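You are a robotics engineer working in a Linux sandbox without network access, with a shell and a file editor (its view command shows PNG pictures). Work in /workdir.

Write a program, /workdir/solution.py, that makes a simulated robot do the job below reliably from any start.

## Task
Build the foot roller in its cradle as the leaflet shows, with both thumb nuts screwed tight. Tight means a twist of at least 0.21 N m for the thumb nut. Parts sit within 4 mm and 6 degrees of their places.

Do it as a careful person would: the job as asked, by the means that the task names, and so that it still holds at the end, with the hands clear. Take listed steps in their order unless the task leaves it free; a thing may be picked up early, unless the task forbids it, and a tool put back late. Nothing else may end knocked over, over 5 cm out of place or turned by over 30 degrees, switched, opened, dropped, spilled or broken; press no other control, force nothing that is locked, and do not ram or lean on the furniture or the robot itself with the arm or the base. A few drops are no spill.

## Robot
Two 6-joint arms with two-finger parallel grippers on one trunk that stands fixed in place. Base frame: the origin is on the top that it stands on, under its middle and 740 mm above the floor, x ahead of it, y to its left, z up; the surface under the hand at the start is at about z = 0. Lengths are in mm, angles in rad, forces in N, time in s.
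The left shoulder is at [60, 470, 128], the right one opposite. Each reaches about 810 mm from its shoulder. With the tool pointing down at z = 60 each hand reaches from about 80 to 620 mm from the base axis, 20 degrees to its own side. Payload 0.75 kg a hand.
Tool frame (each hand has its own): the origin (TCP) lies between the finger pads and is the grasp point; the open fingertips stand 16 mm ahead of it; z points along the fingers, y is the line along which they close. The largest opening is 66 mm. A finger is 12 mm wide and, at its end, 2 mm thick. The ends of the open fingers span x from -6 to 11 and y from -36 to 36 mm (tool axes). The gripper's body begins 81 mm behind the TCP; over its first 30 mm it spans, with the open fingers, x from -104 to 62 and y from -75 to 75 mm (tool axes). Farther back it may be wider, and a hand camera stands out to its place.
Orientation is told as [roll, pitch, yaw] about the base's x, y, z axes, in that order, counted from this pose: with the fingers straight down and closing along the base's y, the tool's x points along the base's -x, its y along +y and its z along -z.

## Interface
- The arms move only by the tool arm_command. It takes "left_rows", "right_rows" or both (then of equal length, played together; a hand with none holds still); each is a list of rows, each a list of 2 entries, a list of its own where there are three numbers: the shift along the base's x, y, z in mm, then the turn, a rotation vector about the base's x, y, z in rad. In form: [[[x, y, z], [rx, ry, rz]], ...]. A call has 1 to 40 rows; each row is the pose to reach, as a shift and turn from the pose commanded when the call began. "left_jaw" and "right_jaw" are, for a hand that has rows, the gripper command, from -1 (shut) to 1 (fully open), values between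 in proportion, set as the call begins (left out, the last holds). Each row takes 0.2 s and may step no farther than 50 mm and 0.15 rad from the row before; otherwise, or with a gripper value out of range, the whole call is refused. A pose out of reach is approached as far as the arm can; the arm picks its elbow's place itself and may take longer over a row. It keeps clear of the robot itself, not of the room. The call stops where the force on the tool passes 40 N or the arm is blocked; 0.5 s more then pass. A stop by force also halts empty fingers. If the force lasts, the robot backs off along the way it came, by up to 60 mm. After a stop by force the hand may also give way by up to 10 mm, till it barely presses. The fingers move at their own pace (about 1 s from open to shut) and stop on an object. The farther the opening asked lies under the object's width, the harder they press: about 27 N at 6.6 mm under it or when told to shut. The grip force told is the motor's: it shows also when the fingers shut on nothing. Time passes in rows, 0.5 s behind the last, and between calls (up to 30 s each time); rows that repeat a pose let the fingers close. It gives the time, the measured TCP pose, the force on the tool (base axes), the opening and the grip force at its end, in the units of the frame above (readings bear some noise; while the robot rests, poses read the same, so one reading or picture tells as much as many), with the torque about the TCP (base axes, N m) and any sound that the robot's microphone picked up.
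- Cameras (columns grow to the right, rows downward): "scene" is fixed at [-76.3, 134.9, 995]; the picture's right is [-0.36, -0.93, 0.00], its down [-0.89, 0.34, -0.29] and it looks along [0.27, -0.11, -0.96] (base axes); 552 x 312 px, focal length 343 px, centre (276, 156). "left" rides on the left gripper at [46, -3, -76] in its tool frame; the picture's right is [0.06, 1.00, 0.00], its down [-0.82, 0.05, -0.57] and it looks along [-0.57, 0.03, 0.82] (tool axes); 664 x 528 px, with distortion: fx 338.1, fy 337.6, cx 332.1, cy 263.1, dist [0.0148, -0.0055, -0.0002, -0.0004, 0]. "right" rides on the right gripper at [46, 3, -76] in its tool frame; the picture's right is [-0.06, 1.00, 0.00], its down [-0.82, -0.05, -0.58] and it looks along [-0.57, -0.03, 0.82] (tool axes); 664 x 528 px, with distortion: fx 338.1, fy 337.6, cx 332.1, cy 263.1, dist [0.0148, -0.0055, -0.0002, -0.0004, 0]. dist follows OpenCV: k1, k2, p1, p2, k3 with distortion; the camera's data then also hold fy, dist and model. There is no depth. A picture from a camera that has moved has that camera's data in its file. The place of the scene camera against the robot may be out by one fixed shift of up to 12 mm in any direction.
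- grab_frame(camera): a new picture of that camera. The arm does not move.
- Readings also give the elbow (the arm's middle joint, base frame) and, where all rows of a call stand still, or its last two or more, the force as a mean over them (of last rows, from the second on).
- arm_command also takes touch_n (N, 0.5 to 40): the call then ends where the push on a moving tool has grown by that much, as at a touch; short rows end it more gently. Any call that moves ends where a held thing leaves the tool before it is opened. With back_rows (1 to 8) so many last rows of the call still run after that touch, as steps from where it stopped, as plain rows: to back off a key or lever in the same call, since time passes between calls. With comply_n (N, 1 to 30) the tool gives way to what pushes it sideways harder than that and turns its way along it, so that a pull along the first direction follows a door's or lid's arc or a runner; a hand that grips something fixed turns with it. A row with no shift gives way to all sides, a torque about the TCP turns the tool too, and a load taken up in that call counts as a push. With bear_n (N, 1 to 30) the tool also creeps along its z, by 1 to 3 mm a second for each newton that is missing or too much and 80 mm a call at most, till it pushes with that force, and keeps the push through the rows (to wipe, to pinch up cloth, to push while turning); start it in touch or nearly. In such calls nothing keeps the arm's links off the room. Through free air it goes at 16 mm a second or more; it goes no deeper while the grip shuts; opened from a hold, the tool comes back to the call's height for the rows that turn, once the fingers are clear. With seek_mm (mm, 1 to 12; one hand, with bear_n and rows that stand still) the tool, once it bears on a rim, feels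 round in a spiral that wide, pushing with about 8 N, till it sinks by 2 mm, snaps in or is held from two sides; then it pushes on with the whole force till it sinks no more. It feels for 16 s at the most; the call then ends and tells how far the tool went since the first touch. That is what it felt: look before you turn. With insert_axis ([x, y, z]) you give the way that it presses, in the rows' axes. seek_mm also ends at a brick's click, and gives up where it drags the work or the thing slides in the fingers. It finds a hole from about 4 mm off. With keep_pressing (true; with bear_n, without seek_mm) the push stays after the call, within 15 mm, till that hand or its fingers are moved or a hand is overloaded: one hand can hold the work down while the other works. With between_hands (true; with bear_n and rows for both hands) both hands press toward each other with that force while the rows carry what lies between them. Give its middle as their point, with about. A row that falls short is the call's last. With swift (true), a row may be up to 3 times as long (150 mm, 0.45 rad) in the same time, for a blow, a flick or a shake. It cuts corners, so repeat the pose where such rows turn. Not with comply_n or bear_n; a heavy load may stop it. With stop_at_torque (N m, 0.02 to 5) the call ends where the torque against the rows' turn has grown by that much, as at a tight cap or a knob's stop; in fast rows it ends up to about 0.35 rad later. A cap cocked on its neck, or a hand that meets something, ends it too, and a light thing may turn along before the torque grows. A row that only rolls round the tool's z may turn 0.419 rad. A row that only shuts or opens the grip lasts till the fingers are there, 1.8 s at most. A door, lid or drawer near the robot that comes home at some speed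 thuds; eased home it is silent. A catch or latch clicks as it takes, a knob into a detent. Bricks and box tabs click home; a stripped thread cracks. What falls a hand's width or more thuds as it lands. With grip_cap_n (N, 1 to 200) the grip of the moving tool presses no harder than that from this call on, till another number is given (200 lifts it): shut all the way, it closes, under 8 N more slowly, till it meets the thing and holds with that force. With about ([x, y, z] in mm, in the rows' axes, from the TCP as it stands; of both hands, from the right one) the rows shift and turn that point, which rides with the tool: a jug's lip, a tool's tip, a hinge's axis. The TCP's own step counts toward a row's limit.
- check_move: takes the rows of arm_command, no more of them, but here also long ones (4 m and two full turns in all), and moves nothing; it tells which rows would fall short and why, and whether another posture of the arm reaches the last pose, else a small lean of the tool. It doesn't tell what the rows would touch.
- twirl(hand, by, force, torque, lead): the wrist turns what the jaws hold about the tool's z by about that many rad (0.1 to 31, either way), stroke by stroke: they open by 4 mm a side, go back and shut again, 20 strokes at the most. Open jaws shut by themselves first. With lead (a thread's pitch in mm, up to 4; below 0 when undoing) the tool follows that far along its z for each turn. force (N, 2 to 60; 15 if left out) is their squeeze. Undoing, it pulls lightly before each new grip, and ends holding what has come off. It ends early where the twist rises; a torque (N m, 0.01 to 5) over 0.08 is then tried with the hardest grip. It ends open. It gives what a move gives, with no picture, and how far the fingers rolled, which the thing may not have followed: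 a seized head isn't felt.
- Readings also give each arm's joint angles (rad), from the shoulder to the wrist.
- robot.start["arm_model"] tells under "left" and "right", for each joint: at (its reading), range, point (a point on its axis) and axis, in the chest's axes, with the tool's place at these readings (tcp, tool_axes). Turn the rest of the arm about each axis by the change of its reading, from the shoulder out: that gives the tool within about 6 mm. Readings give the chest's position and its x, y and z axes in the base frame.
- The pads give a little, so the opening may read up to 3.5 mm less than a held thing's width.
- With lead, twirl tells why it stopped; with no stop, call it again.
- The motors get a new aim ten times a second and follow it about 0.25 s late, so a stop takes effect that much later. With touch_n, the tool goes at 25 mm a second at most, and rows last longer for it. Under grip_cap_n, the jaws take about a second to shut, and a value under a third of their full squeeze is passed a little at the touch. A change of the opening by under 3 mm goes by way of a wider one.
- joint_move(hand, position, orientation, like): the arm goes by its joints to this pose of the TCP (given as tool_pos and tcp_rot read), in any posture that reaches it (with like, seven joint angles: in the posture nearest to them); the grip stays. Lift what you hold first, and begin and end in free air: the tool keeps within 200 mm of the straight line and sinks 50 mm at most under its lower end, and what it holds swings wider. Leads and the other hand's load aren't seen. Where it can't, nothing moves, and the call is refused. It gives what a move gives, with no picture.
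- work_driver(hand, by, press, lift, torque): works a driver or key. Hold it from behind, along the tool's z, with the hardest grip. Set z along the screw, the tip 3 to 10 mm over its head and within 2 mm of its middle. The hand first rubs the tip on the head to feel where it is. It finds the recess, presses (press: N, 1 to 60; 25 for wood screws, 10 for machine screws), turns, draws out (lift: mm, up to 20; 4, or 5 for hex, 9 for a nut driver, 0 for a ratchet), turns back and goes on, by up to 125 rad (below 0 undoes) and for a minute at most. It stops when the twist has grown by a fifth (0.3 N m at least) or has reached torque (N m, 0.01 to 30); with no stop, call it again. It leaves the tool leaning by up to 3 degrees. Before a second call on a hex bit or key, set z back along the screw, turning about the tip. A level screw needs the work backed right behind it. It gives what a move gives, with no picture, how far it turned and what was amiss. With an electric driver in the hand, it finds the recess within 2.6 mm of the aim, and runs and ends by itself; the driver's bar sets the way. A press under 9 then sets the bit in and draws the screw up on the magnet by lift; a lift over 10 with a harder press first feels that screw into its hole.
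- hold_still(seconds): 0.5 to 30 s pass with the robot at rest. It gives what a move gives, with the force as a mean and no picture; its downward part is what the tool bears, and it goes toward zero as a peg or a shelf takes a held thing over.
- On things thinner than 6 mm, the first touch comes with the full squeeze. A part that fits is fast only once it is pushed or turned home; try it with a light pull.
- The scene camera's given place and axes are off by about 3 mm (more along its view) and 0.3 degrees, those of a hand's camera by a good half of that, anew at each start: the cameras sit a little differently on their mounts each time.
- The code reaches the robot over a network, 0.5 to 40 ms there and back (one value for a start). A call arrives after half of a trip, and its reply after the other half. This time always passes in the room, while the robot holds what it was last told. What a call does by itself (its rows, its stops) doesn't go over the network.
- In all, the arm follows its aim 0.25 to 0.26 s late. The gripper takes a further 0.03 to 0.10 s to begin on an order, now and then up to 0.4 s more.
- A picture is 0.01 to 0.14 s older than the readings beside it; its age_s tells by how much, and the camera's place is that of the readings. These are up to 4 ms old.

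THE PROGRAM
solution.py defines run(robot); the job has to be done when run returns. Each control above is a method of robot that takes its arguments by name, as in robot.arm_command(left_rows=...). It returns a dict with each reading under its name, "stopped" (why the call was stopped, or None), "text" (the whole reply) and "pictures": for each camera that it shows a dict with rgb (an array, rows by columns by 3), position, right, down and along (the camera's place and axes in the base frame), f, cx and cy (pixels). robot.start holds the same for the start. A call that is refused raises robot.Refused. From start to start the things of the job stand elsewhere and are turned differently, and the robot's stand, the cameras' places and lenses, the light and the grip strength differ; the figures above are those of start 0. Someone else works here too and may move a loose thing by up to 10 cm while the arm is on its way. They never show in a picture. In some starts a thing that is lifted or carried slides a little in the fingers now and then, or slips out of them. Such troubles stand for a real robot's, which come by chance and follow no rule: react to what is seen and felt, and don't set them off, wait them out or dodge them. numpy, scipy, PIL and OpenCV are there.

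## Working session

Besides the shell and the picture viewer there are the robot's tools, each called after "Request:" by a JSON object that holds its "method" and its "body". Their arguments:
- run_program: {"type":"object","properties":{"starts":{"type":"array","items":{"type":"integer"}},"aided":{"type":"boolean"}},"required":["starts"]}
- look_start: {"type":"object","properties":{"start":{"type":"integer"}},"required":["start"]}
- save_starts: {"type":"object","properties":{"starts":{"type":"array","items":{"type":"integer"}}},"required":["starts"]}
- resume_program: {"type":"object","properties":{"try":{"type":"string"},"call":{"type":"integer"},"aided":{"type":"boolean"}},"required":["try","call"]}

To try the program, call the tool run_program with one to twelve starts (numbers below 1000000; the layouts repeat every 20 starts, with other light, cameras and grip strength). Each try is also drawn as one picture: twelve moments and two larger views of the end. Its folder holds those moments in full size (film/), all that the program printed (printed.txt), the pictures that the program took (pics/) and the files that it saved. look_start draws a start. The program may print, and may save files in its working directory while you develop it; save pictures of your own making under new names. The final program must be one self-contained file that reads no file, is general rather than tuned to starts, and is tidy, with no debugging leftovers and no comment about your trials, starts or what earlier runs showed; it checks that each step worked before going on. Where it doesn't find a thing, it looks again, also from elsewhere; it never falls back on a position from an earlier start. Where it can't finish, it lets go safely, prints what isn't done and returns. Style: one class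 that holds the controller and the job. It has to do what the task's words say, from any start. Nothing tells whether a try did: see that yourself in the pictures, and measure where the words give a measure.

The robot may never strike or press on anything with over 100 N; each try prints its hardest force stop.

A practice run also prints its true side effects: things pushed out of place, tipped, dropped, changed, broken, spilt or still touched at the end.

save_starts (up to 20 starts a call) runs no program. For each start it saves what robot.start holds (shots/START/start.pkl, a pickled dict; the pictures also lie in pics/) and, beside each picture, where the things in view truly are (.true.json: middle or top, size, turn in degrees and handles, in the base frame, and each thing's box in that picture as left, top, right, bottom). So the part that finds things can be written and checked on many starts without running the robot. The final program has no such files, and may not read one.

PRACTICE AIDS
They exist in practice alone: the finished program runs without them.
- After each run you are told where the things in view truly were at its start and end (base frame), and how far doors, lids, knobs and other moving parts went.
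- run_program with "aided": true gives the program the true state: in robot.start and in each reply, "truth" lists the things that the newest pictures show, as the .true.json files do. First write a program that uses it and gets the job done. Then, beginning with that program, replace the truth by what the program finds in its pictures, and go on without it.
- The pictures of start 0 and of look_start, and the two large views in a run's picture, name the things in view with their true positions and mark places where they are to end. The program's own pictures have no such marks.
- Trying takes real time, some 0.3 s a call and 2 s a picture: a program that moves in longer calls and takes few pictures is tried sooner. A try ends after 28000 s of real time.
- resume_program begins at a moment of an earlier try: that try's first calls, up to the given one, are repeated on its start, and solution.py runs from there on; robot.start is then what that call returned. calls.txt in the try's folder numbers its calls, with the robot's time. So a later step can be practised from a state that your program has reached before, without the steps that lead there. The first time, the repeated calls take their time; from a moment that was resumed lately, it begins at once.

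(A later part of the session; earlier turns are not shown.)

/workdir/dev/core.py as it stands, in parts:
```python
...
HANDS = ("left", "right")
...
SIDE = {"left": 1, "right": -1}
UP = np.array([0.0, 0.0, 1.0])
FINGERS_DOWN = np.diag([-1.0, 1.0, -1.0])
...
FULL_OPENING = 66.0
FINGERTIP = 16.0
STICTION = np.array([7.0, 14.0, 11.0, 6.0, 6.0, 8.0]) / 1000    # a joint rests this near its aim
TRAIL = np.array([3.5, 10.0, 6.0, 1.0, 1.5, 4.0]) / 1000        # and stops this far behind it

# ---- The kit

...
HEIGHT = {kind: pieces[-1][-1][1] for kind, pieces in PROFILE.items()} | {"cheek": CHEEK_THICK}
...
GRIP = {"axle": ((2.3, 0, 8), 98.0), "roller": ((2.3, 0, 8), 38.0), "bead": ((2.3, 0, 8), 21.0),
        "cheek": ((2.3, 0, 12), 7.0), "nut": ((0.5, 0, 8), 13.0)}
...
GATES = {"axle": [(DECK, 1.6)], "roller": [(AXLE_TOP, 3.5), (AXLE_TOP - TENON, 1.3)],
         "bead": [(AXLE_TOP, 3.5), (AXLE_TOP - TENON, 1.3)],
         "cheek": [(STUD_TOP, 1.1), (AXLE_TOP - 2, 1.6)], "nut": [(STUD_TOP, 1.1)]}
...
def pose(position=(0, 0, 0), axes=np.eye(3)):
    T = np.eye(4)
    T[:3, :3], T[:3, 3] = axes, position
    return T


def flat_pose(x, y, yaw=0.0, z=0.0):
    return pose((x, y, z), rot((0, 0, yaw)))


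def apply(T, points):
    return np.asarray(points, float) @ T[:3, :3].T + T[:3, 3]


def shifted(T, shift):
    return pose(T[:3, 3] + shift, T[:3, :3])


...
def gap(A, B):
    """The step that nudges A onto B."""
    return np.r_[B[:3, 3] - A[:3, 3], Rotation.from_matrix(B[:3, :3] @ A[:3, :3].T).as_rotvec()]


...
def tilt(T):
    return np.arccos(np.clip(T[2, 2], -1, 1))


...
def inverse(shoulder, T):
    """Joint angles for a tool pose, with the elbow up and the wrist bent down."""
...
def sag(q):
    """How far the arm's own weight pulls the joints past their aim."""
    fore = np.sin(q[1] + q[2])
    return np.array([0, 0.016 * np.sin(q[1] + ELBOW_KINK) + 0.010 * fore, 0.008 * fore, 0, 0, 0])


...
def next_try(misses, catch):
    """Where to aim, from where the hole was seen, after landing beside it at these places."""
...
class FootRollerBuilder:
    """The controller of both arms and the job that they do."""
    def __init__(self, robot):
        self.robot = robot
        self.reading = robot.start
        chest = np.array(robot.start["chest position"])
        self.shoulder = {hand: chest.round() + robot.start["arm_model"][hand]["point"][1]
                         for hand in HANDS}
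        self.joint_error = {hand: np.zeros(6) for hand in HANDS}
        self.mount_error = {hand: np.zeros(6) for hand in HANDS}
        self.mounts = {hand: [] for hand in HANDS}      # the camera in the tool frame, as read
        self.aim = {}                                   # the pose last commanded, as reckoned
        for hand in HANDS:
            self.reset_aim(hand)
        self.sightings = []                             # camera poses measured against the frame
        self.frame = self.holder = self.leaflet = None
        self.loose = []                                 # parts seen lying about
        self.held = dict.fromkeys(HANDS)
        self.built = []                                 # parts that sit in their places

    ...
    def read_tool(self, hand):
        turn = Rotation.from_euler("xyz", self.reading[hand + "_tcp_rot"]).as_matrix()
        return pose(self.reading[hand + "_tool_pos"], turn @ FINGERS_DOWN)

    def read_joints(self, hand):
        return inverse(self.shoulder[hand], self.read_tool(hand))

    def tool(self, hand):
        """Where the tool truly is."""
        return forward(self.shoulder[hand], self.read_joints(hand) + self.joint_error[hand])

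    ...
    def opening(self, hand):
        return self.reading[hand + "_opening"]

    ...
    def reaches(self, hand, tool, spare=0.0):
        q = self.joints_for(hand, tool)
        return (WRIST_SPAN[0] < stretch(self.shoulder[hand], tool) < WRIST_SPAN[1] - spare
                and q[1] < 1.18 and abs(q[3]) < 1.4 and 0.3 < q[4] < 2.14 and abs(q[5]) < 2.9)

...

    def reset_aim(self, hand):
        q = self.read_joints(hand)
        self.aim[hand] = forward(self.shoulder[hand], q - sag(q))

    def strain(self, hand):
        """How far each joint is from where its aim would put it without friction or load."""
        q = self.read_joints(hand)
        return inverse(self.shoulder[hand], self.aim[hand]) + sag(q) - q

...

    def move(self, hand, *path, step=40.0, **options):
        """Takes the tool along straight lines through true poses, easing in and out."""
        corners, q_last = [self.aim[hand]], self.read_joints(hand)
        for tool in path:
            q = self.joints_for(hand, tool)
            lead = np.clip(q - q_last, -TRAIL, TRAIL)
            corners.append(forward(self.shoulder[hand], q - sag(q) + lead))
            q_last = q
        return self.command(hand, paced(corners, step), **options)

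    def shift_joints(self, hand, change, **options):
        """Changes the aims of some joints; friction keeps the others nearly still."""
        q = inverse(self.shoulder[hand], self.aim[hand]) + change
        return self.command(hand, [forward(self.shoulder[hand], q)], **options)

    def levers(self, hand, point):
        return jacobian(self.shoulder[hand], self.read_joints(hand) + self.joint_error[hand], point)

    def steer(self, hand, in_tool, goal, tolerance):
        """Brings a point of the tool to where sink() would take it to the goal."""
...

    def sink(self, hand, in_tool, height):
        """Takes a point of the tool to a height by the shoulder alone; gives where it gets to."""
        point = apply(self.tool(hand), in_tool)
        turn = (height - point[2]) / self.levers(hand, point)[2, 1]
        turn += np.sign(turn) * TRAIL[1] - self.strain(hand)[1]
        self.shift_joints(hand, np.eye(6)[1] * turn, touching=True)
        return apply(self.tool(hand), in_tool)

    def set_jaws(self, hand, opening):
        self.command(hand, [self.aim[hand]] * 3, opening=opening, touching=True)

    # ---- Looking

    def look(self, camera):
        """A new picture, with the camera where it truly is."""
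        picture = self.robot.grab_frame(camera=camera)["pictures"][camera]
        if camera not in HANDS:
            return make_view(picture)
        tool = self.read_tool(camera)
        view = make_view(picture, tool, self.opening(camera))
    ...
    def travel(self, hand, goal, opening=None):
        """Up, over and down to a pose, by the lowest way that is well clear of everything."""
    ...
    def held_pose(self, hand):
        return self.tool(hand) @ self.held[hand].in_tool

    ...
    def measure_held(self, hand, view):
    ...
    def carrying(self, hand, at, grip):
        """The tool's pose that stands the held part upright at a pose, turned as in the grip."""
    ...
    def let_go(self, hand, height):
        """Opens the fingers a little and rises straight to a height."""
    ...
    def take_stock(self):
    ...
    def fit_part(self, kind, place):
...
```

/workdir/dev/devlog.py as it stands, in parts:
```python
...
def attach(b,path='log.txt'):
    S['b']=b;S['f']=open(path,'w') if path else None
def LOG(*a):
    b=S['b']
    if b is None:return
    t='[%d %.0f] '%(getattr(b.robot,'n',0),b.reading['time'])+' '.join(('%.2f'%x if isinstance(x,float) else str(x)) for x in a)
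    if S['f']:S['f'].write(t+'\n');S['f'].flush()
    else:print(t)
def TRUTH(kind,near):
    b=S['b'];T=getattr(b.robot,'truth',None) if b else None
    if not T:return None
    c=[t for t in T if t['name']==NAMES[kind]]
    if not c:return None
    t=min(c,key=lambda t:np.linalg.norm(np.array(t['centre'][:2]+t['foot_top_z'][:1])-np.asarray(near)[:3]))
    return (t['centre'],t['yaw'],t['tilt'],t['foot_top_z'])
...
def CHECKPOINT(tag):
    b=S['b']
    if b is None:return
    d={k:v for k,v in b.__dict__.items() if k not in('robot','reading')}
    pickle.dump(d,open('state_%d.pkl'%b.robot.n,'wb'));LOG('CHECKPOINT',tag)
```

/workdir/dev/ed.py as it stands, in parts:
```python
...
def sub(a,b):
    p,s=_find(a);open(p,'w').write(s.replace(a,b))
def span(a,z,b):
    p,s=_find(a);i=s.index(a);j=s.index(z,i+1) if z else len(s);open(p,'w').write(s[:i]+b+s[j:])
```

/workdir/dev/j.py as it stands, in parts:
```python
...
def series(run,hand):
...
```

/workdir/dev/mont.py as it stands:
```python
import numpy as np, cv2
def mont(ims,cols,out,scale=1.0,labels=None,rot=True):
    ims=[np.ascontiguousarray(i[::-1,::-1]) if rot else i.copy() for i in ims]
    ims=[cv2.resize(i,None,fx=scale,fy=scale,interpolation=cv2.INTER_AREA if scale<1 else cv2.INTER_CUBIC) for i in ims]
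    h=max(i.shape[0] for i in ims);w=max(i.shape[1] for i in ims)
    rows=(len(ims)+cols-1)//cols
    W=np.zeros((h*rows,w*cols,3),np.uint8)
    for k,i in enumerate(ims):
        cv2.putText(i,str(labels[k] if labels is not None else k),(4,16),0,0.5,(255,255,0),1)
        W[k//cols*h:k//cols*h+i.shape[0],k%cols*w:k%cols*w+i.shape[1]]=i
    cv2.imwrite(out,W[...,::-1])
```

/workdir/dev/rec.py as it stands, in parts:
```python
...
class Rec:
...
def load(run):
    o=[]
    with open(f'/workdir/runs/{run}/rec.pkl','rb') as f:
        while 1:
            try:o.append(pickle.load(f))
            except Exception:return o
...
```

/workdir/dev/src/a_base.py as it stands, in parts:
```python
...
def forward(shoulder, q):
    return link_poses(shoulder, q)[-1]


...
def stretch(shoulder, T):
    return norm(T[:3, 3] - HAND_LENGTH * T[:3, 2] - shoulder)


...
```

```bash
cd /workdir/dev && cat src/f_handle.py src/g_job.py; cat build.sh devlog.py ed.py ../solution.py
```

```text
    # ---- Planning grips

    def jaw_gap(self, kind):
        return min(2 * RADIUS[kind] + 20, FULL_OPENING)

    def table_grip(self, hand, kind, at, lean, balls):
        """The best grip, as (merit, grip), for a part that stands on the table or in the holder."""
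        bearing, boxes = self.bearing(hand, at[:3, 3]), hand_boxes(self.jaw_gap(kind))
        own_yaw = heading(at[:, 0])
        yaws = (0, np.pi) if kind == "cheek" else bearing - own_yaw + np.arange(-1.8, 1.81, 0.2)
        options = []
        for yaw in yaws:
            grip = grip_on(kind, yaw, lean)
            way = [shifted(at @ grip, rise * UP) for rise in (0, 25, 50)]
            if all(self.reaches(hand, tool, 2) for tool in way[::2]):
                room = min(clearance(boxes, tool, balls) for tool in way)
                if room > 4:
                    options.append((min(room, 16) - 2 * abs(wrap(yaw + own_yaw - bearing)), grip))
        return max(options, key=lambda option: option[0], default=None)

    def seat_grip(self, hand, kind, place, lean, balls):
        """The best grip, as (merit, grip), for putting a part at its place on the frame."""
        seat = self.frame @ pose(place)
        inward = 0.0 if SIDE[hand] * seat[1, 0] < 0 else np.pi
        turns = (0.0,) if kind == "cheek" else SIDE[hand] * np.array([0.0, 0.2, 0.4])
        top = GATES[kind][0][0] - place[2] + 16
        options = []
        for turn in turns:
            grip = grip_on(kind, inward + turn, lean)
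            if all(self.reaches(hand, shifted(seat @ grip, rise * UP)) for rise in (0, top)):
                fall = self.free_fall(kind, seat @ grip, balls)
                if fall <= (45 if kind in ("roller", "bead") else 0):
                    options.append((-fall / 10 - 3 * abs(turn), grip))
        return max(options, key=lambda option: option[0], default=None)

    def free_fall(self, kind, seated, balls):
        """How far over its seated pose the hand has to stop and open."""
        boxes = hand_boxes(2 * RADIUS[kind] + 10)
        return next((rise + 3 for rise in range(60, -1, -3)
                     if clearance(boxes, shifted(seated, rise * UP), balls) < 4), 0)

    def plan_carry(self, hand, part, place=None, spot=None):
        """How a hand could take a part to a place on the frame, or to a spot on the table."""
        balls = self.obstacles(hand, without=[part], other_hand=False)
        leans = (0.0,) if part.kind == "nut" and spot is None else LEANS
        plans = []
        for lean in leans:
            pick = self.table_grip(hand, part.kind, part.pose, lean, balls)
            put = pick and (self.seat_grip(hand, part.kind, place, lean, balls) if spot is None
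                            else self.table_grip(hand, part.kind, spot, lean, balls))
            if put:
                plans.append(SimpleNamespace(hand=hand, part=part, pick=pick[1], put=put[1],
                                             lean=lean, merit=pick[0] + put[0] - 30 * abs(lean)))
            if len(plans) == 2:
                break
        return max(plans, key=lambda plan: plan.merit, default=None)

    # ---- Picking up

    def look_closely(self, hand, part, grip):
        """Looks at a part from just above its grip; tells whether it is still there."""
        self.travel(hand, shifted(part.pose @ grip, 50 * UP), opening=FULL_OPENING)
        view = self.look(hand)
        outline = stocked_axle_outline if part.kind == "axle" else part_outline(part.kind)
        fit = fit_outline([view], outline, part.pose,
                          (4, 4, 1.0, 0.004, 0.004, 0.05 if part.kind == "cheek" else 0.001),
                          (18, 12, 7, 4, 3), slack=1.8)
        LOG('close',part.kind,fit.count,fit.share,gap(part.pose,fit.pose),fit.pose[:3,3],TRUTH(part.kind,fit.pose[:3,3]))#DEV
        SHOW('close',view,(outline,fit.pose,()))#DEV
        if fit.count < 25 or fit.share < 0.4:
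            return False
        part.pose = flat_pose(*fit.pose[:2, 3], heading(fit.pose[:, 0]), fit.pose[2, 3])
        return True

    def pick(self, plan):
        """Grips a part and lifts it clear; tells whether it is in the fingers."""
        hand, part = plan.hand, plan.part
        tool, pads = part.pose @ plan.pick, GRIP[part.kind][0]
        goal = apply(tool, pads)
        self.move(hand, shifted(tool, 6 * UP), step=14, opening=self.jaw_gap(part.kind))
        self.steer(hand, pads, goal, 0.8)
        self.sink(hand, pads, goal[2])
        LOG('pre-grip',gap(tool,self.tool(hand)))#DEV
        self.set_jaws(hand, 0)
        LOG('grip',gap(tool,self.tool(hand)),self.opening(hand),self.reading[hand+'_finger_force'],TRUTH(part.kind,part.pose[:3,3]))#DEV
        in_tool = centred(inv(self.tool(hand)) @ part.pose, part.kind)
        self.loose = [other for other in self.loose if other is not part]
        self.held[hand] = SimpleNamespace(kind=part.kind, in_tool=in_tool)
        self.move(hand, shifted(tool, 45 * UP), step=9)
        LOG('lifted',self.opening(hand),self.reading['stopped'],self.held_pose(hand)[:3,3],TRUTH(part.kind,self.held_pose(hand)[:3,3]))#DEV
        return self.holds(hand)

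    def holds(self, hand):
        held = self.held[hand]
        return bool(held) and -5 < self.opening(hand) - 2 * RADIUS[held.kind] < 3

    def held_pose(self, hand):
        return self.tool(hand) @ self.held[hand].in_tool

    # ---- Putting a part in its place

    def assembly_outline(self, eye):
        return frame_outline(eye, [(part.kind, part.place) for part in self.built])

    def measure_held(self, hand, view):
        held = self.held[hand]
        pads = apply(view.tool, GRIP[held.kind][0])
        guess = view.tool @ held.in_tool
        fit = fit_outline([view], part_outline(held.kind), guess,
                          (2, 0.7, 1.0, 0.005, 0.03, 0.005), (12, 8, 5, 3, 3), pivot=pads,
                          axes=view.tool[:3, :3], slack=1.8)
        LOG('held',fit.count,fit.share,gap(held.in_tool,inv(view.tool)@fit.pose)*[1,1,1,1e3,1e3,1e3],fit.pose[:3,3],TRUTH(held.kind,fit.pose[:3,3]))#DEV
        if fit.share > 0.4:
            held.in_tool = inv(view.tool) @ fit.pose
        return fit.share > 0.4

    def sight(self, hand, entry):
        """Measures the held part, and the frame as this hand has it, in one picture."""
        view = self.look(hand)
        self.measure_held(hand, view)
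        rods = part_rods(self.held[hand].kind, self.held_pose(hand), 1.5)
        fit = fit_outline([view], self.assembly_outline, self.frame,
                          (0.8, 0.8, 0.4, 0.002, 0.002, 0.003), (6, 4, 3), rods,
                          pivot=apply(self.frame, entry))
        LOG('sight',fit.count,fit.share,apply(fit.pose,entry)-apply(self.frame,entry),gap(self.frame,fit.pose)[3:]*1e3)#DEV
        SHOW('sight',view,(part_outline(self.held[hand].kind),self.held_pose(hand),()),(self.assembly_outline,fit.pose,rods))#DEV
        return fit.pose if fit.count > 30 and fit.share > 0.45 else self.frame

    def carrying(self, hand, at, grip):
        """The tool's pose that stands the held part upright at a pose, turned as in the grip."""
        held = self.held[hand]
        if held.kind == "cheek":
            turn = np.pi * (inv(held.in_tool)[1, 1] * grip[1, 1] < 0)
        else:
            turn = heading(grip[:, 1]) - heading(inv(held.in_tool)[:, 1])
        return at @ flat_pose(0, 0, turn) @ inv(held.in_tool)

    def lower_in(self, plan, place):
        """Carries the held part over its place and feels it through its gates."""
        hand, kind = plan.hand, plan.part.kind
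        entry = np.r_[place[:2], GATES[kind][0][0]]
        ahead = -unit(plan.put[:3, 0] * (1, 1, 0))
        lookout = entry + LOOKOUT[kind][0] * ahead + LOOKOUT[kind][1] * UP
        self.travel(hand, self.within_reach(
            hand, self.carrying(hand, self.frame @ pose(lookout), plan.put)))
        frame = self.sight(hand, entry)
        foot = self.held[hand].in_tool[:3, 3]
        self.move(hand, self.carrying(hand, frame @ pose(entry + 14 * UP), plan.put), step=14)
        for height, catch in GATES[kind]:
            gate, misses = frame @ pose((*place[:2], height)), []
            while self.held_pose(hand)[2, 3] > height - 3 or misses:
                self.move(hand, self.carrying(hand, shifted(gate, 7 * UP), plan.put), step=8)
                if self.held_pose(hand)[2, 3] < height + 2.5:
                    self.sink(hand, foot, height + 6)
                aim = next_try(misses, catch)
                self.steer(hand, foot, apply(gate, aim), 0.45 * catch)
                landing = apply(inv(gate), self.sink(hand, foot, height - 7))
                LOG('sunk',aim[:2],landing,tilt(self.held_pose(hand)),self.strain(hand)*1e3,TRUTH(kind,gate[:3,3]))#DEV
                if landing[2] < -3 or kind == "nut":
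                    break
                misses.append(landing)
                if len(misses) > 12:
                    return False
        if kind == "nut":
            return True
        seated = self.carrying(hand, frame @ pose(place), plan.put)
        fall = self.free_fall(kind, seated, self.obstacles(hand))
        self.move(hand, shifted(seated, fall * UP), step=8, touching=True)
        LOG('down',fall,(inv(frame@pose(place))@self.held_pose(hand))[:3,3],self.strain(hand)*1e3,TRUTH(kind,self.held_pose(hand)[:3,3]))#DEV
        return True

    def let_go(self, hand, height):
        """Opens the fingers a little and rises straight to a height."""
        self.set_jaws(hand, min(self.opening(hand) + 12, FULL_OPENING))
        LOG('let go',self.reading['text'][-120:].replace('\n',' ') if 'sound' in self.reading['text'] else '',TRUTH(self.held[hand].kind,self.held_pose(hand)[:3,3]))#DEV
        self.held[hand] = None
        tool = self.tool(hand)
        self.move(hand, *[self.within_reach(hand, shifted(tool, share * (height - tool[2, 3]) * UP), 0)
                          for share in (0.3, 0.6, 1)], step=20)

    # ---- The job

    def take_stock(self):
        views = self.survey(SURVEY)
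        if not self.calibrate_on_frame(views):
            return False
        self.find_leaflet(views)
        for kind, count in COUNT.items():
            self.loose += self.find_parts(views, kind)[:count]
        LOG('stock',self.frame[:2,3],[(p.kind,p.pose[:2,3].round().tolist()) for p in self.loose])#DEV
        return True

    def fit_part(self, kind, place):
        plans = [plan for part in self.loose if part.kind == kind for hand in HANDS
                 if (plan := self.plan_carry(hand, part, place))]
        if not plans:
            return None
        plan = max(plans, key=lambda plan: plan.merit)
        hand = plan.hand
        LOG('PLAN',kind,place,hand,plan.lean,plan.part.pose[:2,3])#DEV
        self.park(OTHER[hand])
        if not (self.look_closely(hand, plan.part, plan.pick) and self.pick(plan)
                and self.lower_in(plan, place)):
            return None
        if kind != "nut":
            self.let_go(hand, 185)
            self.built.append(SimpleNamespace(kind=kind, place=place, pose=self.frame @ pose(place)))
            view = self.look(hand)
            SHOW('after',view,(self.assembly_outline,self.frame,()))#DEV
            LOG('after',TRUTH(kind,self.built[-1].pose[:3,3]),TRUTH('frame',[0,0,0]))#DEV
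        return hand

#!/bin/bash
cd /workdir/dev && cat src/*.py > core.py
import numpy as np, cv2, pickle, os, time
np.set_printoptions(suppress=True,precision=2,linewidth=200,legacy='1.25')
S={'b':None,'f':None,'k':0,'show':True}
NAMES={'axle':'axle','roller':'ribbed roller','bead':'fluted bead','nut':'thumb nut','cheek':'upper cheek','frame':'roller frame','holder':'axle holder'}
def attach(b,path='log.txt'):
    S['b']=b;S['f']=open(path,'w') if path else None
def LOG(*a):
    b=S['b']
    if b is None:return
    t='[%d %.0f] '%(getattr(b.robot,'n',0),b.reading['time'])+' '.join(('%.2f'%x if isinstance(x,float) else str(x)) for x in a)
    if S['f']:S['f'].write(t+'\n');S['f'].flush()
    else:print(t)
def TRUTH(kind,near):
    b=S['b'];T=getattr(b.robot,'truth',None) if b else None
    if not T:return None
    c=[t for t in T if t['name']==NAMES[kind]]
    if not c:return None
    t=min(c,key=lambda t:np.linalg.norm(np.array(t['centre'][:2]+t['foot_top_z'][:1])-np.asarray(near)[:3]))
    return (t['centre'],t['yaw'],t['tilt'],t['foot_top_z'])
def SHOW(name,view,*items):
    """items: (outline, pose, rods)"""
    if S['b'] is None or not S['show']:return
    import core
    im=np.ascontiguousarray((view.light**(1/2.2)*255).astype(np.uint8)[...,::-1])
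    im=cv2.resize(im,None,fx=2,fy=2,interpolation=cv2.INTER_CUBIC)
    cols=[(0,255,0),(255,255,0),(255,0,255),(0,255,255)]
    for k,(outline,T,rods) in enumerate(items):
        eye=view.camera[:3,3]
        e=outline(core.apply(np.linalg.inv(T),eye));e[:,0]=core.apply(T,e[:,0]);e=core.unhidden(eye,e,rods)
        for p in core.project(view,view.camera,e[:,0]):
            cv2.circle(im,tuple(int(round(v)) for v in p*2+.5),1,cols[k%4],-1)
    cv2.imwrite('v%04d_%s.jpg'%(S['b'].robot.n,name),im[::-1,::-1],[1,88])
def CHECKPOINT(tag):
    b=S['b']
    if b is None:return
    d={k:v for k,v in b.__dict__.items() if k not in('robot','reading')}
    pickle.dump(d,open('state_%d.pkl'%b.robot.n,'wb'));LOG('CHECKPOINT',tag)
"""dev: edit helpers"""
import glob
def _find(a):
    hits=[p for p in sorted(glob.glob('/workdir/dev/src/*.py')) if a in open(p).read()]
    assert len(hits)==1 and open(hits[0]).read().count(a)==1,(a,hits)
    return hits[0],open(hits[0]).read()
def sub(a,b):
    p,s=_find(a);open(p,'w').write(s.replace(a,b))
def span(a,z,b):
    p,s=_find(a);i=s.index(a);j=s.index(z,i+1) if z else len(s);open(p,'w').write(s[:i]+b+s[j:])
import sys,os; sys.path.insert(0,'/workdir/dev')
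from core import *
from rec import *
import devlog
def run(robot):
    s=int(os.getcwd().split('start')[-1].split('_')[0])
    b=FootRollerBuilder(Rec(robot));devlog.attach(b)
    b.take_stock();CHECKPOINT('stock')
    A=[('axle',(x,0,13.)) for x in(-46,0,46)]+[('roller',(46,0,26+k*49.2)) for k in(0,1)]+[('bead',(0,0,26))]
    B=[('cheek',(0,0,125.5)),('nut',(-83.4,0,139.5))]
    for kind,place in (A if s in(0,2) else B):
        hand=b.fit_part(kind,np.array(place,float));CHECKPOINT(kind)
        if not hand:print('failed',kind);return
    if kind=='nut':
        b.look(hand)
        for k in range(4):
            b.reading=b.robot.twirl(hand=hand,by=25,force=25,torque=0.3,lead=1.0)
            LOG(b.reading['text'],TRUTH('nut',b.tool(hand)[:3,3]),b.tool(hand)[:3,3])
            if b.reading['stopped']:break
        b.look(hand)
```

```bash
cd /workdir/dev && cat rec.py j.py t17.py m.py; ls ../runs | tail -30; cat ../runs/009_start0/log.txt | cut -c1-220 | head -60
```

```text
"""dev: record / replay proxy"""
import pickle,time,cv2,numpy as np
def pack(r):
    r=dict(r)
    r['pictures']={k:dict(p,rgb=cv2.imencode('.png',np.asarray(p['rgb']))[1]) for k,p in r.get('pictures',{}).items()}
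    return r
def unpack(r):
    r=dict(r)
    r['pictures']={k:dict(p,rgb=cv2.imdecode(p['rgb'],1)) for k,p in r.get('pictures',{}).items()}
    return r
class Rec:
    def __init__(s,robot):
        s.r=robot;s.start=robot.start;s.Refused=robot.Refused;s.f=open('rec.pkl','wb');s.n=0;s.truth=robot.start.get('truth')
        pickle.dump(('start',{},pack(robot.start)),s.f)
    def __getattr__(s,name):
        def call(**k):
            s.n+=1
            r=getattr(s.r,name)(**k);pickle.dump((name,k,pack(r)),s.f);s.f.flush();s.truth=r.get('truth');return r
        return call
def load(run):
    o=[]
    with open(f'/workdir/runs/{run}/rec.pkl','rb') as f:
        while 1:
            try:o.append(pickle.load(f))
            except Exception:return o
class Replay:
    class Refused(Exception):pass
    def __init__(s,run):
        s.log=load(run);s.start=unpack(s.log[0][2]);s.n=0;s.truth=s.start.get('truth')
    def __getattr__(s,name):
        def call(**k):
            s.n+=1
            if s.n>=len(s.log):raise EOFError
            n,kk,r=s.log[s.n]
            assert n==name,(s.n,n,name)
            s.truth=r.get('truth');return unpack(r)
        return call
import sys
from core import *
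from rec import *
np.set_printoptions(suppress=True,precision=1,linewidth=200,formatter={'float':lambda x:'%6.1f'%x})
def series(run,hand):
    log=load(run)
    class R: start=unpack(log[0][2])
    b=FootRollerBuilder(R)
    aim=pose(b.aim[hand][:3,3],FINGERS_DOWN)
    out=[]
    for n,(name,k,r) in enumerate(log):
        if name=='arm_command' and hand+'_rows' in k:
            aim=nudged(aim,np.ravel(k[hand+'_rows'][-1]));b.reading=r
            out.append((n,len(k[hand+'_rows']),inverse(b.shoulder[hand],aim),b.read_joints(hand),r))
    return out
if __name__=='__main__':
    run,hand,a,z=sys.argv[1],sys.argv[2],int(sys.argv[3]),int(sys.argv[4])
    S=series(run,hand)
    for (n0,_,a0,q0,_),(n,rows,a1,q1,r) in zip(S,S[1:]):
        if a<=n<=z:print('%3d %2d'%(n,rows),'dA',np.clip((a1-a0)*1e3,-999,999),'dq',np.clip((q1-q0)*1e3,-999,999),'str',(a1+sag(q1)-q1)*1e3,np.array(r[hand+'_ft_force']))
from j import *
import sys
for run,hand in(('009_start2','left'),):
    S=series(run,hand);sh=np.array([60,470*SIDE[hand],128.])
    for n,rows,a,q,r in S:
        if n>84 or (n<44 and n%4!=1):continue
        A,Q=forward(sh,a+sag(q)),forward(sh,q);R=rot(-q[0]*UP);g=gap(Q,A)
        print('%3d %2d'%(n,rows),'%4d'%stretch(sh,Q),R@g[:3],R@g[3:]*1e3,(a+sag(q)-q)*1e3,R@r[hand+'_ft_force'])
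import sys,cv2,glob,numpy as np
from mont import mont
# usage: m.py scale cols [crop x0,y0,x1,y1] files...
sc=float(sys.argv[1]);cols=int(sys.argv[2]);fs=sys.argv[3:];crop=None
if ',' in fs[0] and '/' not in fs[0]:crop=list(map(int,fs.pop(0).split(',')))
ims=[cv2.imread(f)[...,::-1] for f in fs]
if crop:ims=[i[crop[1]:crop[3],crop[0]:crop[2]] for i in ims]
mont(ims,cols,'/workdir/pics/h.png',sc,[f.split('start')[-1][:-4] for f in fs],rot=False)
005_start13
005_start2
006_start11
006_start15
006_start17
006_start18
006_start2
006_start3
006_start4
006_start9
007_start0
007_start12
007_start2
007_start4
008_start0
008_start1
008_start10
008_start11
008_start2
008_start3
008_start4
008_start5
008_start6
008_start7
008_start8
008_start9
009_start0
009_start12
009_start2
009_start4
[44 75] stock [283.81  32.95] [('axle', [414.0, 192.0]), ('axle', [412.0, 237.0]), ('axle', [410.0, 283.0]), ('roller', [394.0, 71.0]), ('roller', [139.0, 81.0]), ('roller', [288.0, 245.0]), ('roller', [205.0, 321.0]), (
[44 75] CHECKPOINT stock
[44 75] PLAN axle [-46.   0.  13.] left 0.00 [412.41 237.08]
[46 91] close axle 51 0.71 [-0.45  0.28  0.03 -0.    0.   -0.  ] [411.95 237.37   6.41] ([410.0, 232.0, 69.0], -88.0, 0, [6.0, 131.0])
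[48 97] steer 1 [0.46 0.11] z 4.80
[49 98] pre-grip [-0.5  -0.55  2.88 -0.01 -0.    0.  ]
[50 99] grip [-0.1  -0.95  2.97 -0.01 -0.   -0.  ] 10.80 27.10 ([410.0, 232.0, 69.0], -88.0, 0, [6.0, 132.0])
[51 101] lifted 10.80 None [411.77 239.08  48.88] ([411.0, 234.0, 111.0], -88.0, 0, [49.0, 174.0])
[53 105] held 51 0.94 [ 0.36  0.4  -0.06 -0.39 -4.79  0.02] [282.7  -10.94  41.42] ([279.0, -14.0, 103.0], -110.0, 0, [40.0, 166.0])
[53 105] sight 95 0.88 [-0.09  0.03  0.18] [-0.26  0.29  0.35]
[56 108] steer 1 [0.11 0.64] z 6.50
[57 109] sunk [0. 0.] [ 1.54 -0.56 -1.25] 0.01 [-2.11 22.28 -2.47  0.34  4.55 -1.35] ([280.0, -16.0, 87.0], -109.0, 1, [24.0, 150.0])
[61 112] steer 3 [0.42 0.32] z 7.80
[62 113] sunk [-0.25  0.  ] [-1.99  1.23  0.78] 0.01 [-1.32 24.94 -7.02  2.71  3.42 -0.8 ] ([279.0, -19.0, 89.0], -109.0, 1, [26.0, 151.0])
[64 115] steer 1 [ 0.04 -0.44] z 8.50
[65 116] sunk [-0.25  0.  ] [-0.83 -0.2   0.61] 0.01 [-0.18 25.8   0.11  1.28  4.48 -0.53] ([280.0, -18.0, 89.0], -109.0, 1, [26.0, 151.0])
[73 123] steer 7 [ 0.61 -0.52] z 8.50
[74 124] sunk [0.25 0.25] [0.09 0.54 0.33] 0.01 [ 0.37 21.1   1.55 -0.37 -5.45 -0.19] ([280.0, -18.0, 89.0], -108.0, 1, [26.0, 151.0])
[76 126] steer 1 [-0.45  0.08] z 6.70
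[77 127] sunk [ 0.   -0.75] [-0.42 -1.51  0.21] 0.01 [-0.59 24.04 -1.84  1.21  1.56  1.7 ] ([281.0, -18.0, 89.0], -108.0, 1, [26.0, 151.0])
[82 131] steer 4 [ 0.7  -0.09] z 11.40
[83 132] sunk [0.5  0.75] [-1.57  0.83  0.39] 0.01 [-1.18 25.01 -2.44  3.82  0.7   1.26] ([279.0, -19.0, 89.0], -108.0, 1, [26.0, 151.0])
[85 134] steer 1 [0.1  0.45] z 8.40
[86 135] sunk [0.5  0.75] [-0.85  0.23  0.5 ] 0.01 [-0.78 25.85 -1.6   0.57  3.54  0.9 ] ([280.0, -19.0, 89.0], -108.0, 2, [26.0, 152.0])
[88 137] steer 1 [-0.21 -0.24] z 7.40
[89 138] sunk [1.   1.25] [0.17 0.96 0.32] 0.01 [-0.83 26.43 -4.08  3.7   3.01  2.79] ([280.0, -18.0, 89.0], -107.0, 2, [26.0, 152.0])
[95 143] steer 5 [-0.47 -0.1 ] z 10.10
[96 144] sunk [1.75 1.25] [ 3.68  1.43 -1.49] 0.02 [ -1.16  23.38 -10.72   2.25  -0.16   3.43] ([279.0, -16.0, 87.0], -106.0, 1, [24.0, 150.0])
[106 152] steer 9 [0.22 0.98] z 11.60
[107 153] sunk [ 1.   -1.25] [-2.26 -2.15  0.39] 0.00 [-1.28 22.82 -4.31  0.55  2.9   3.03] ([282.0, -20.0, 89.0], -106.0, 2, [26.0, 152.0])
[111 157] steer 3 [0.04 0.26] z 8.20
[112 158] sunk [ 1.   -1.25] [ 1.64 -0.99  0.25] 0.01 [-0.74 22.98 -3.75  1.25  1.16  3.26] ([281.0, -17.0, 89.0], -106.0, 2, [26.0, 152.0])
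[114 160] steer 1 [-0.21 -0.06] z 7.50
[115 161] sunk [1.5  1.75] [2.64 2.53 0.09] 0.02 [-0.54 22.66 -7.06  0.26 -1.85  1.91] ([278.0, -17.0, 89.0], -106.0, 2, [26.0, 151.0])
[127 170] steer 11 [1.01 0.76] z 9.80
[128 171] sunk [0.25 2.5 ] [-3.02  1.01  0.05] 0.01 [ -0.76  28.99 -10.9    0.38  10.68   0.12] ([279.0, -21.0, 89.0], -106.0, 3, [26.0, 152.0])
[128 171] CHECKPOINT axle
```

View /workdir/start0/pics/000_scene.png

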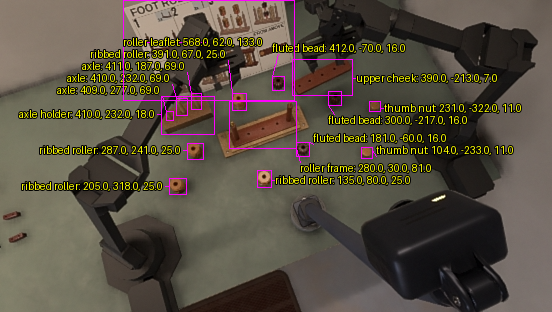

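```bash
cd /workdir/dev && cat > t18.py <<'E'
from j import *
import glob,os
for d in sorted(glob.glob('../runs/00[689]_start*')):
  run=os.path.basename(d)
  o=''
  for hand in HANDS:
    S=series(run,hand);sh=np.array([60,470*SIDE[hand],128.])
    U=[];D=[];X=[]
    for (_,_,_,q0,_),(n,rows,a,q,r) in zip(S,S[1:]):
        if r['stopped']:break
        g=gap(forward(sh,a),forward(sh,q-sag(q)));dq=q[1]-q0[1]
        e=(g[2],stretch(sh,forward(sh,q)))
        X.append(g[:3])
        if rows<14:
            if dq>.004:D.append(e)
            elif dq<-.004:U.append(e)
    f=lambda L:'%2d %5.1f±%3.1f @%3d'%(len(L),np.median(np.array(L)[:,0]),np.std(np.array(L)[:,0]),np.median(np.array(L)[:,1])) if L else ' '*17
    o+=' | D %s U %s mean %s'%(f(D),f(U),np.mean(X,0))
  print(run[1:].replace('start',''),o)
E
python t18.py; python -c "
import pickle
for s in range(6):
    r=pickle.load(open(f'/workdir/shots/{s}/start.pkl','rb'));print(r['left_tool_pos'],r['right_tool_pos'],r['left_ft_force'])
print(r['arm_model']['left']['range'])"
```

```text
06_11  | D  3  -1.9±2.9 @539 U  4  -2.5±1.7 @434 mean [   0.6   -0.9   -1.7] | D  4  -3.5±3.5 @577 U  4  -1.4±2.5 @456 mean [   0.5    0.7   -1.7]
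06_15  | D  4  -3.4±2.8 @576 U  4  -1.8±3.1 @462 mean [   0.6   -1.0   -1.4] | D  4  -2.5±3.0 @571 U  4  -2.3±2.3 @446 mean [   0.4    0.5   -0.7]
06_17  | D  2  -0.3±0.5 @492 U  4  -0.1±1.5 @422 mean [   0.8   -0.5   -0.0] | D  4  -2.9±2.9 @567 U  4  -0.3±1.7 @443 mean [   1.1    1.2   -1.4]
06_18  | D  2  -1.0±0.0 @491 U  4  -0.8±1.8 @421 mean [   0.3   -1.1   -0.5] | D  4  -2.9±2.8 @564 U  4  -1.7±1.6 @443 mean [   0.4    1.2   -1.4]
06_2  | D  4  -4.1±4.5 @576 U  4  -1.9±2.4 @462 mean [   0.6   -0.4   -1.3] | D  4  -2.7±2.6 @568 U  4  -0.8±2.5 @447 mean [   0.4    0.9   -1.0]
06_3  | D  3  -1.1±3.7 @575 U  4  -0.6±2.6 @461 mean [   0.5   -0.8   -0.3] | D  3  -0.8±1.8 @478 U  4   0.7±0.9 @412 mean [   0.3    0.8    0.3]
06_4  | D  3  -1.2±0.4 @533 U  5  -1.7±1.8 @437 mean [   0.4   -1.1   -1.5] | D  4  -3.4±4.2 @574 U  4  -5.1±2.5 @457 mean [   1.3    1.6   -3.4]
06_9  | D  4  -2.0±2.0 @550 U  4  -1.5±1.6 @436 mean [   0.3   -0.6   -1.1] | D  4  -3.5±3.9 @576 U  4  -2.0±2.1 @457 mean [   0.8    1.4   -1.7]
08_0  | D 18   3.5±1.3 @531 U 23  -7.5±2.5 @531 mean [   0.9   -0.7   -5.2] | D                   U                   mean nan
08_1  | D 18   4.9±1.4 @531 U 17  -8.6±1.9 @532 mean [  -0.0    0.2   -0.1] | D                   U                   mean nan
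08_10  | D 18   5.0±0.8 @532 U 19  -7.6±2.8 @532 mean [   0.6    0.0    0.0] | D                   U                   mean nan
08_11  | D 18   3.9±1.3 @531 U 18  -8.4±1.8 @531 mean [   0.3   -0.5   -2.0] | D                   U                   mean nan
08_2  | D 21   3.8±1.8 @531 U 18  -8.9±2.4 @532 mean [   0.0    0.3   -0.8] | D                   U                   mean nan
08_3  | D 18   4.7±0.9 @531 U 19  -7.5±3.4 @532 mean [   0.3    0.5   -0.1] | D                   U                   mean nan
08_4  | D 18   4.2±1.2 @531 U 17  -9.5±1.9 @531 mean [   0.5    0.3   -0.8] | D                   U                   mean nan
08_5  | D 18   4.9±0.8 @531 U 19  -8.1±2.1 @532 mean [  -0.3   -0.5   -0.5] | D                   U                   mean nan
08_6  | D 18   4.2±1.3 @531 U 20  -8.2±2.6 @530 mean [   0.1   -0.5   -4.5] | D                   U                   mean nan
08_7  | D 18   5.4±1.0 @530 U 17  -7.9±2.2 @531 mean [   0.7    0.3   -1.4] | D                   U                   mean nan
08_8  | D 19   4.5±1.3 @532 U 19  -9.3±2.3 @533 mean [  -0.1   -0.2   -0.8] | D                   U                   mean nan
08_9  | D 18   4.3±1.0 @532 U 18  -9.3±2.1 @533 mean [   0.1    0.0   -0.2] | D                   U                   mean nan
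09_0  | D  2   0.2±0.6 @551 U  6  -0.8±2.0 @427 mean [   1.4   -2.5   -1.5] | D                   U  2  -4.6±3.3 @437 mean [   1.3    3.6   -3.3]
09_12  | D  4  -3.1±3.8 @574 U  5  -1.3±2.5 @449 mean [   1.1   -1.5   -2.4] | D 14   2.5±2.9 @517 U 12  -2.0±3.1 @425 mean [   1.2    0.4    0.6]
09_2  | D 23   3.4±5.4 @594 U 25  -8.7±4.0 @594 mean [   1.0    0.3   -3.6] | D  4  -1.1±5.4 @571 U  6  -0.5±2.2 @437 mean [   0.5    1.1   -0.7]
09_4  | D  4  -1.5±3.0 @559 U  6  -1.3±1.9 @427 mean [   1.4   -1.5   -1.8] | D  6   2.4±5.1 @573 U  6  -5.9±2.9 @462 mean [   1.6    1.0   -0.2]
[332.0, 120.5, 258.7] [313.6, -160.8, 235.5] [0.7, 0.8, -0.5]
[322.0, 145.9, 235.0] [306.5, -174.5, 235.3] [-1.1, 0.4, -0.6]
[318.5, 152.7, 235.0] [326.2, -132.4, 234.7] [1.2, -0.8, -0.1]
[394.3, 470.4, 201.7] [341.2, -405.2, 328.8] [0.4, -0.4, -0.7]
[340.9, 92.8, 260.4] [318.1, -152.1, 235.1] [0.3, -0.8, -0.4]
[325.8, 136.1, 235.1] [322.4, -142.5, 234.5] [0.0, 0.4, -0.1]
[[-3.05433, 3.05433], [-1.81514, 1.22173], [0.0, 0.0], [0.03491, 3.10669], [-3.05433, 3.05433], [-1.8326, 2.19911], [-3.05433, 3.05433]]
numpy/_core/fromnumeric.py:3860: RuntimeWarning: Mean of empty slice.
  return _methods._mean(a, axis=axis, dtype=dtype,
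numpy/_core/_methods.py:144: RuntimeWarning: invalid value encountered in scalar divide
  ret = ret.dtype.type(ret / rcount)
```

```bash
cd /workdir/dev && cat > e1.py <<'E'
from ed import *
span('STICTION = np.array','# ---- The kit','''TRAIL = np.array([3.5, 11.0, 6.0, 1.0, 1.5, 4.0]) / 1000    # a joint stops this far behind its aim
ROLL_RANGE = 2.9

''')
span('''        for hand in HANDS:
            self.reset_aim(hand)''','        self.sightings = []      ','''        for hand in HANDS:
            q = self.read_joints(hand)
            unsagged = forward(self.shoulder[hand], q - 0.85 * sag(q))
            down = norm(gap(unsagged, pose(axes=FINGERS_DOWN))[3:]) < 0.04
            self.aim[hand] = pose(unsagged[:3, 3], FINGERS_DOWN) if down else unsagged
''')
span('    def reset_aim(self','    def move(self','''    def preload(self, hand):
        """How far the tool rests above where its aim would put it without friction or load."""
        q = self.read_joints(hand)
        return forward(self.shoulder[hand], q - sag(q))[2, 3] - self.aim[hand][2, 3]

    def command(self, hand, aims, opening=None, **options):
        """Plays poses for the motors to aim at, a row each.  Tells whether they all ran."""
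        if opening is not None:
            options[hand + "_jaw"] = float(np.clip(2 * opening / FULL_OPENING - 1, -1, 1))
        for first in range(0, len(aims), 40):
            batch = aims[first:first + 40]
            rows = [gap(self.aim[hand], aim).reshape(2, 3).tolist() for aim in batch]
            self.reading = self.robot.arm_command(**{hand + "_rows": rows}, **options)
            self.aim[hand] = batch[-1]
            if 'sound' in self.reading['text']: LOG('SOUND',[l for l in self.reading['text'].split('\\n') if 'sound' in l])#DEV
            if self.reading["stopped"]:
                LOG('STOPPED',self.reading['stopped'],self.tool(hand)[:3,3])#DEV
                self.aim[hand] = self.read_tool(hand)
                return False
        return True

''')
span('    def sink(self','    # ---- Looking','''    def sink(self, hand, in_tool, height, slack=1.2, push=13.0):
        """Lowers a point of the tool by the shoulder alone, to a height or till it bears on a thing.

        Gives where the point gets to.
        """
        for _ in range(5):
            point, preload = apply(self.tool(hand), in_tool), self.preload(hand)
            if point[2] < height + slack or preload > push:
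                break
            lever = -self.levers(hand, point)[2, 1]
            turn = (point[2] - height) / lever + max(0, TRAIL[1] - preload / lever)
            self.shift_joints(hand, np.eye(6)[1] * turn)
        return apply(self.tool(hand), in_tool)

    def set_jaws(self, hand, opening, **options):
        self.command(hand, [self.aim[hand]] * 3, opening=opening, **options)

    def roll(self, hand, angle):
        shares = np.linspace(0, 1, int(abs(angle) / 0.41) + 2)[1:]
        self.command(hand, [self.aim[hand] @ flat_pose(0, 0, share * angle) for share in shares])

''')
sub('''self.travel(hand, shifted(part.pose @ grip, 50 * UP), opening=FULL_OPENING)''','''rise = max(50, HEIGHT[part.kind] - GRIP[part.kind][1] + 25)
        self.travel(hand, shifted(part.pose @ grip, rise * UP), opening=FULL_OPENING)''')
span('''        for height, catch in GATES[kind]:''','''        if kind == "nut":
            return True''','''        for height, catch in GATES[kind]:
            gate, misses = frame @ pose((*place[:2], height)), []
            while self.held_pose(hand)[2, 3] > height - 3.5 or misses:
                self.move(hand, self.carrying(hand, shifted(gate, 7 * UP), plan.put), step=8)
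                if (low := height + 3 - self.held_pose(hand)[2, 3]) > 0:
                    self.command(hand, [shifted(self.aim[hand], (low + 3) * UP)])
                if misses:
                    self.measure_held(hand, self.look(hand))
                aim, foot = next_try(misses, catch), self.held[hand].in_tool[:3, 3]
                self.steer(hand, foot, apply(gate, aim), 0.45 * catch)
                landing = apply(inv(gate), self.sink(hand, foot, height - 6, slack=2.4))
                LOG('sunk',aim[:2],landing,tilt(self.held_pose(hand)),self.preload(hand),TRUTH(kind,gate[:3,3]))#DEV
                if landing[2] < (-2 if kind == "nut" else -3.5):
                    break
                misses.append(landing)
                if len(misses) > 12:
                    return False
''')
sub("step=8, touching=True)","step=8)")
sub("self.strain(hand)*1e3,TRUTH(kind,self.held_pose","self.preload(hand),TRUTH(kind,self.held_pose")
sub("        foot = self.held[hand].in_tool[:3, 3]\n        self.move","        self.move")
sub("abs(q[5]) < 2.9)","abs(q[5]) < ROLL_RANGE)")
sub("options.append((-fall / 10 - 3 * abs(turn), grip))","""strain = max(0, stretch(self.shoulder[hand], shifted(seat @ grip, top * UP)) - 570)
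                    options.append((-fall / 10 - 3 * abs(turn) - strain / 4, grip))""")
sub("if len(plans) == 2:","if len(plans) == 3:")
E
python e1.py && ./build.sh && cat > ../solution.py <<'E'
import sys,os; sys.path.insert(0,'/workdir/dev')
import core
from core import *
from rec import *
import devlog
def run(robot):
    s=int(os.getcwd().split('start')[-1].split('_')[0])
    if s%4<2: core.GRIP['axle']=((2.3,0,8),72.)
    b=FootRollerBuilder(Rec(robot));devlog.attach(b)
    b.take_stock();CHECKPOINT('stock')
    A=[('axle',(x,0,13.)) for x in(-46,0,46)]+[('roller',(46,0,26+k*49.2)) for k in(0,1)]+[('bead',(0,0,26))]
    B=[('cheek',(0,0,125.5)),('nut',(-83.4,0,139.5))]
    for kind,place in (A if s<8 else B):
        hand=b.fit_part(kind,np.array(place,float));CHECKPOINT(kind)
        if not hand:print('failed',kind);return
    if kind=='nut':
        b.look(hand)
        pads=GRIP['nut'][0];goal=apply(b.frame,(-83.4,0,139.5+15))
        def st(t):
            q=b.read_joints(hand);a=inverse(b.shoulder[hand],b.aim[hand])
            LOG(t,'Tz',b.reading[hand+'_ft_torque'][2],'s5 %.0f'%((a[5]-q[5])*1e3),'F',b.reading[hand+'_finger_force'],b.opening(hand),apply(b.tool(hand),pads)-goal,'%.1f'%b.preload(hand),(TRUTH('nut',goal) or [0])[1:])
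        b.set_jaws(hand,0,grip_cap_n=6);st('cap')
        for k in range(9):
            b.roll(hand,2.85-b.read_joints(hand)[5]);st('fwd')
            b.set_jaws(hand,42);b.roll(hand,-2.85-b.read_joints(hand)[5]);st('back')
            b.steer(hand,pads,goal,0.8);b.sink(hand,pads,goal[2])
            b.set_jaws(hand,0,grip_cap_n=6)
        for cap in ((6,10,14) if s%2 else (6,12,18,200)):
            b.set_jaws(hand,0,grip_cap_n=cap);st('cap')
            for d in (0.02,0.02,0.02,0.05,0.2):
                b.roll(hand,d);st('inc %.2f'%d)
        b.let_go(hand,200);b.look(hand)
E
```

```text
(no output)
```

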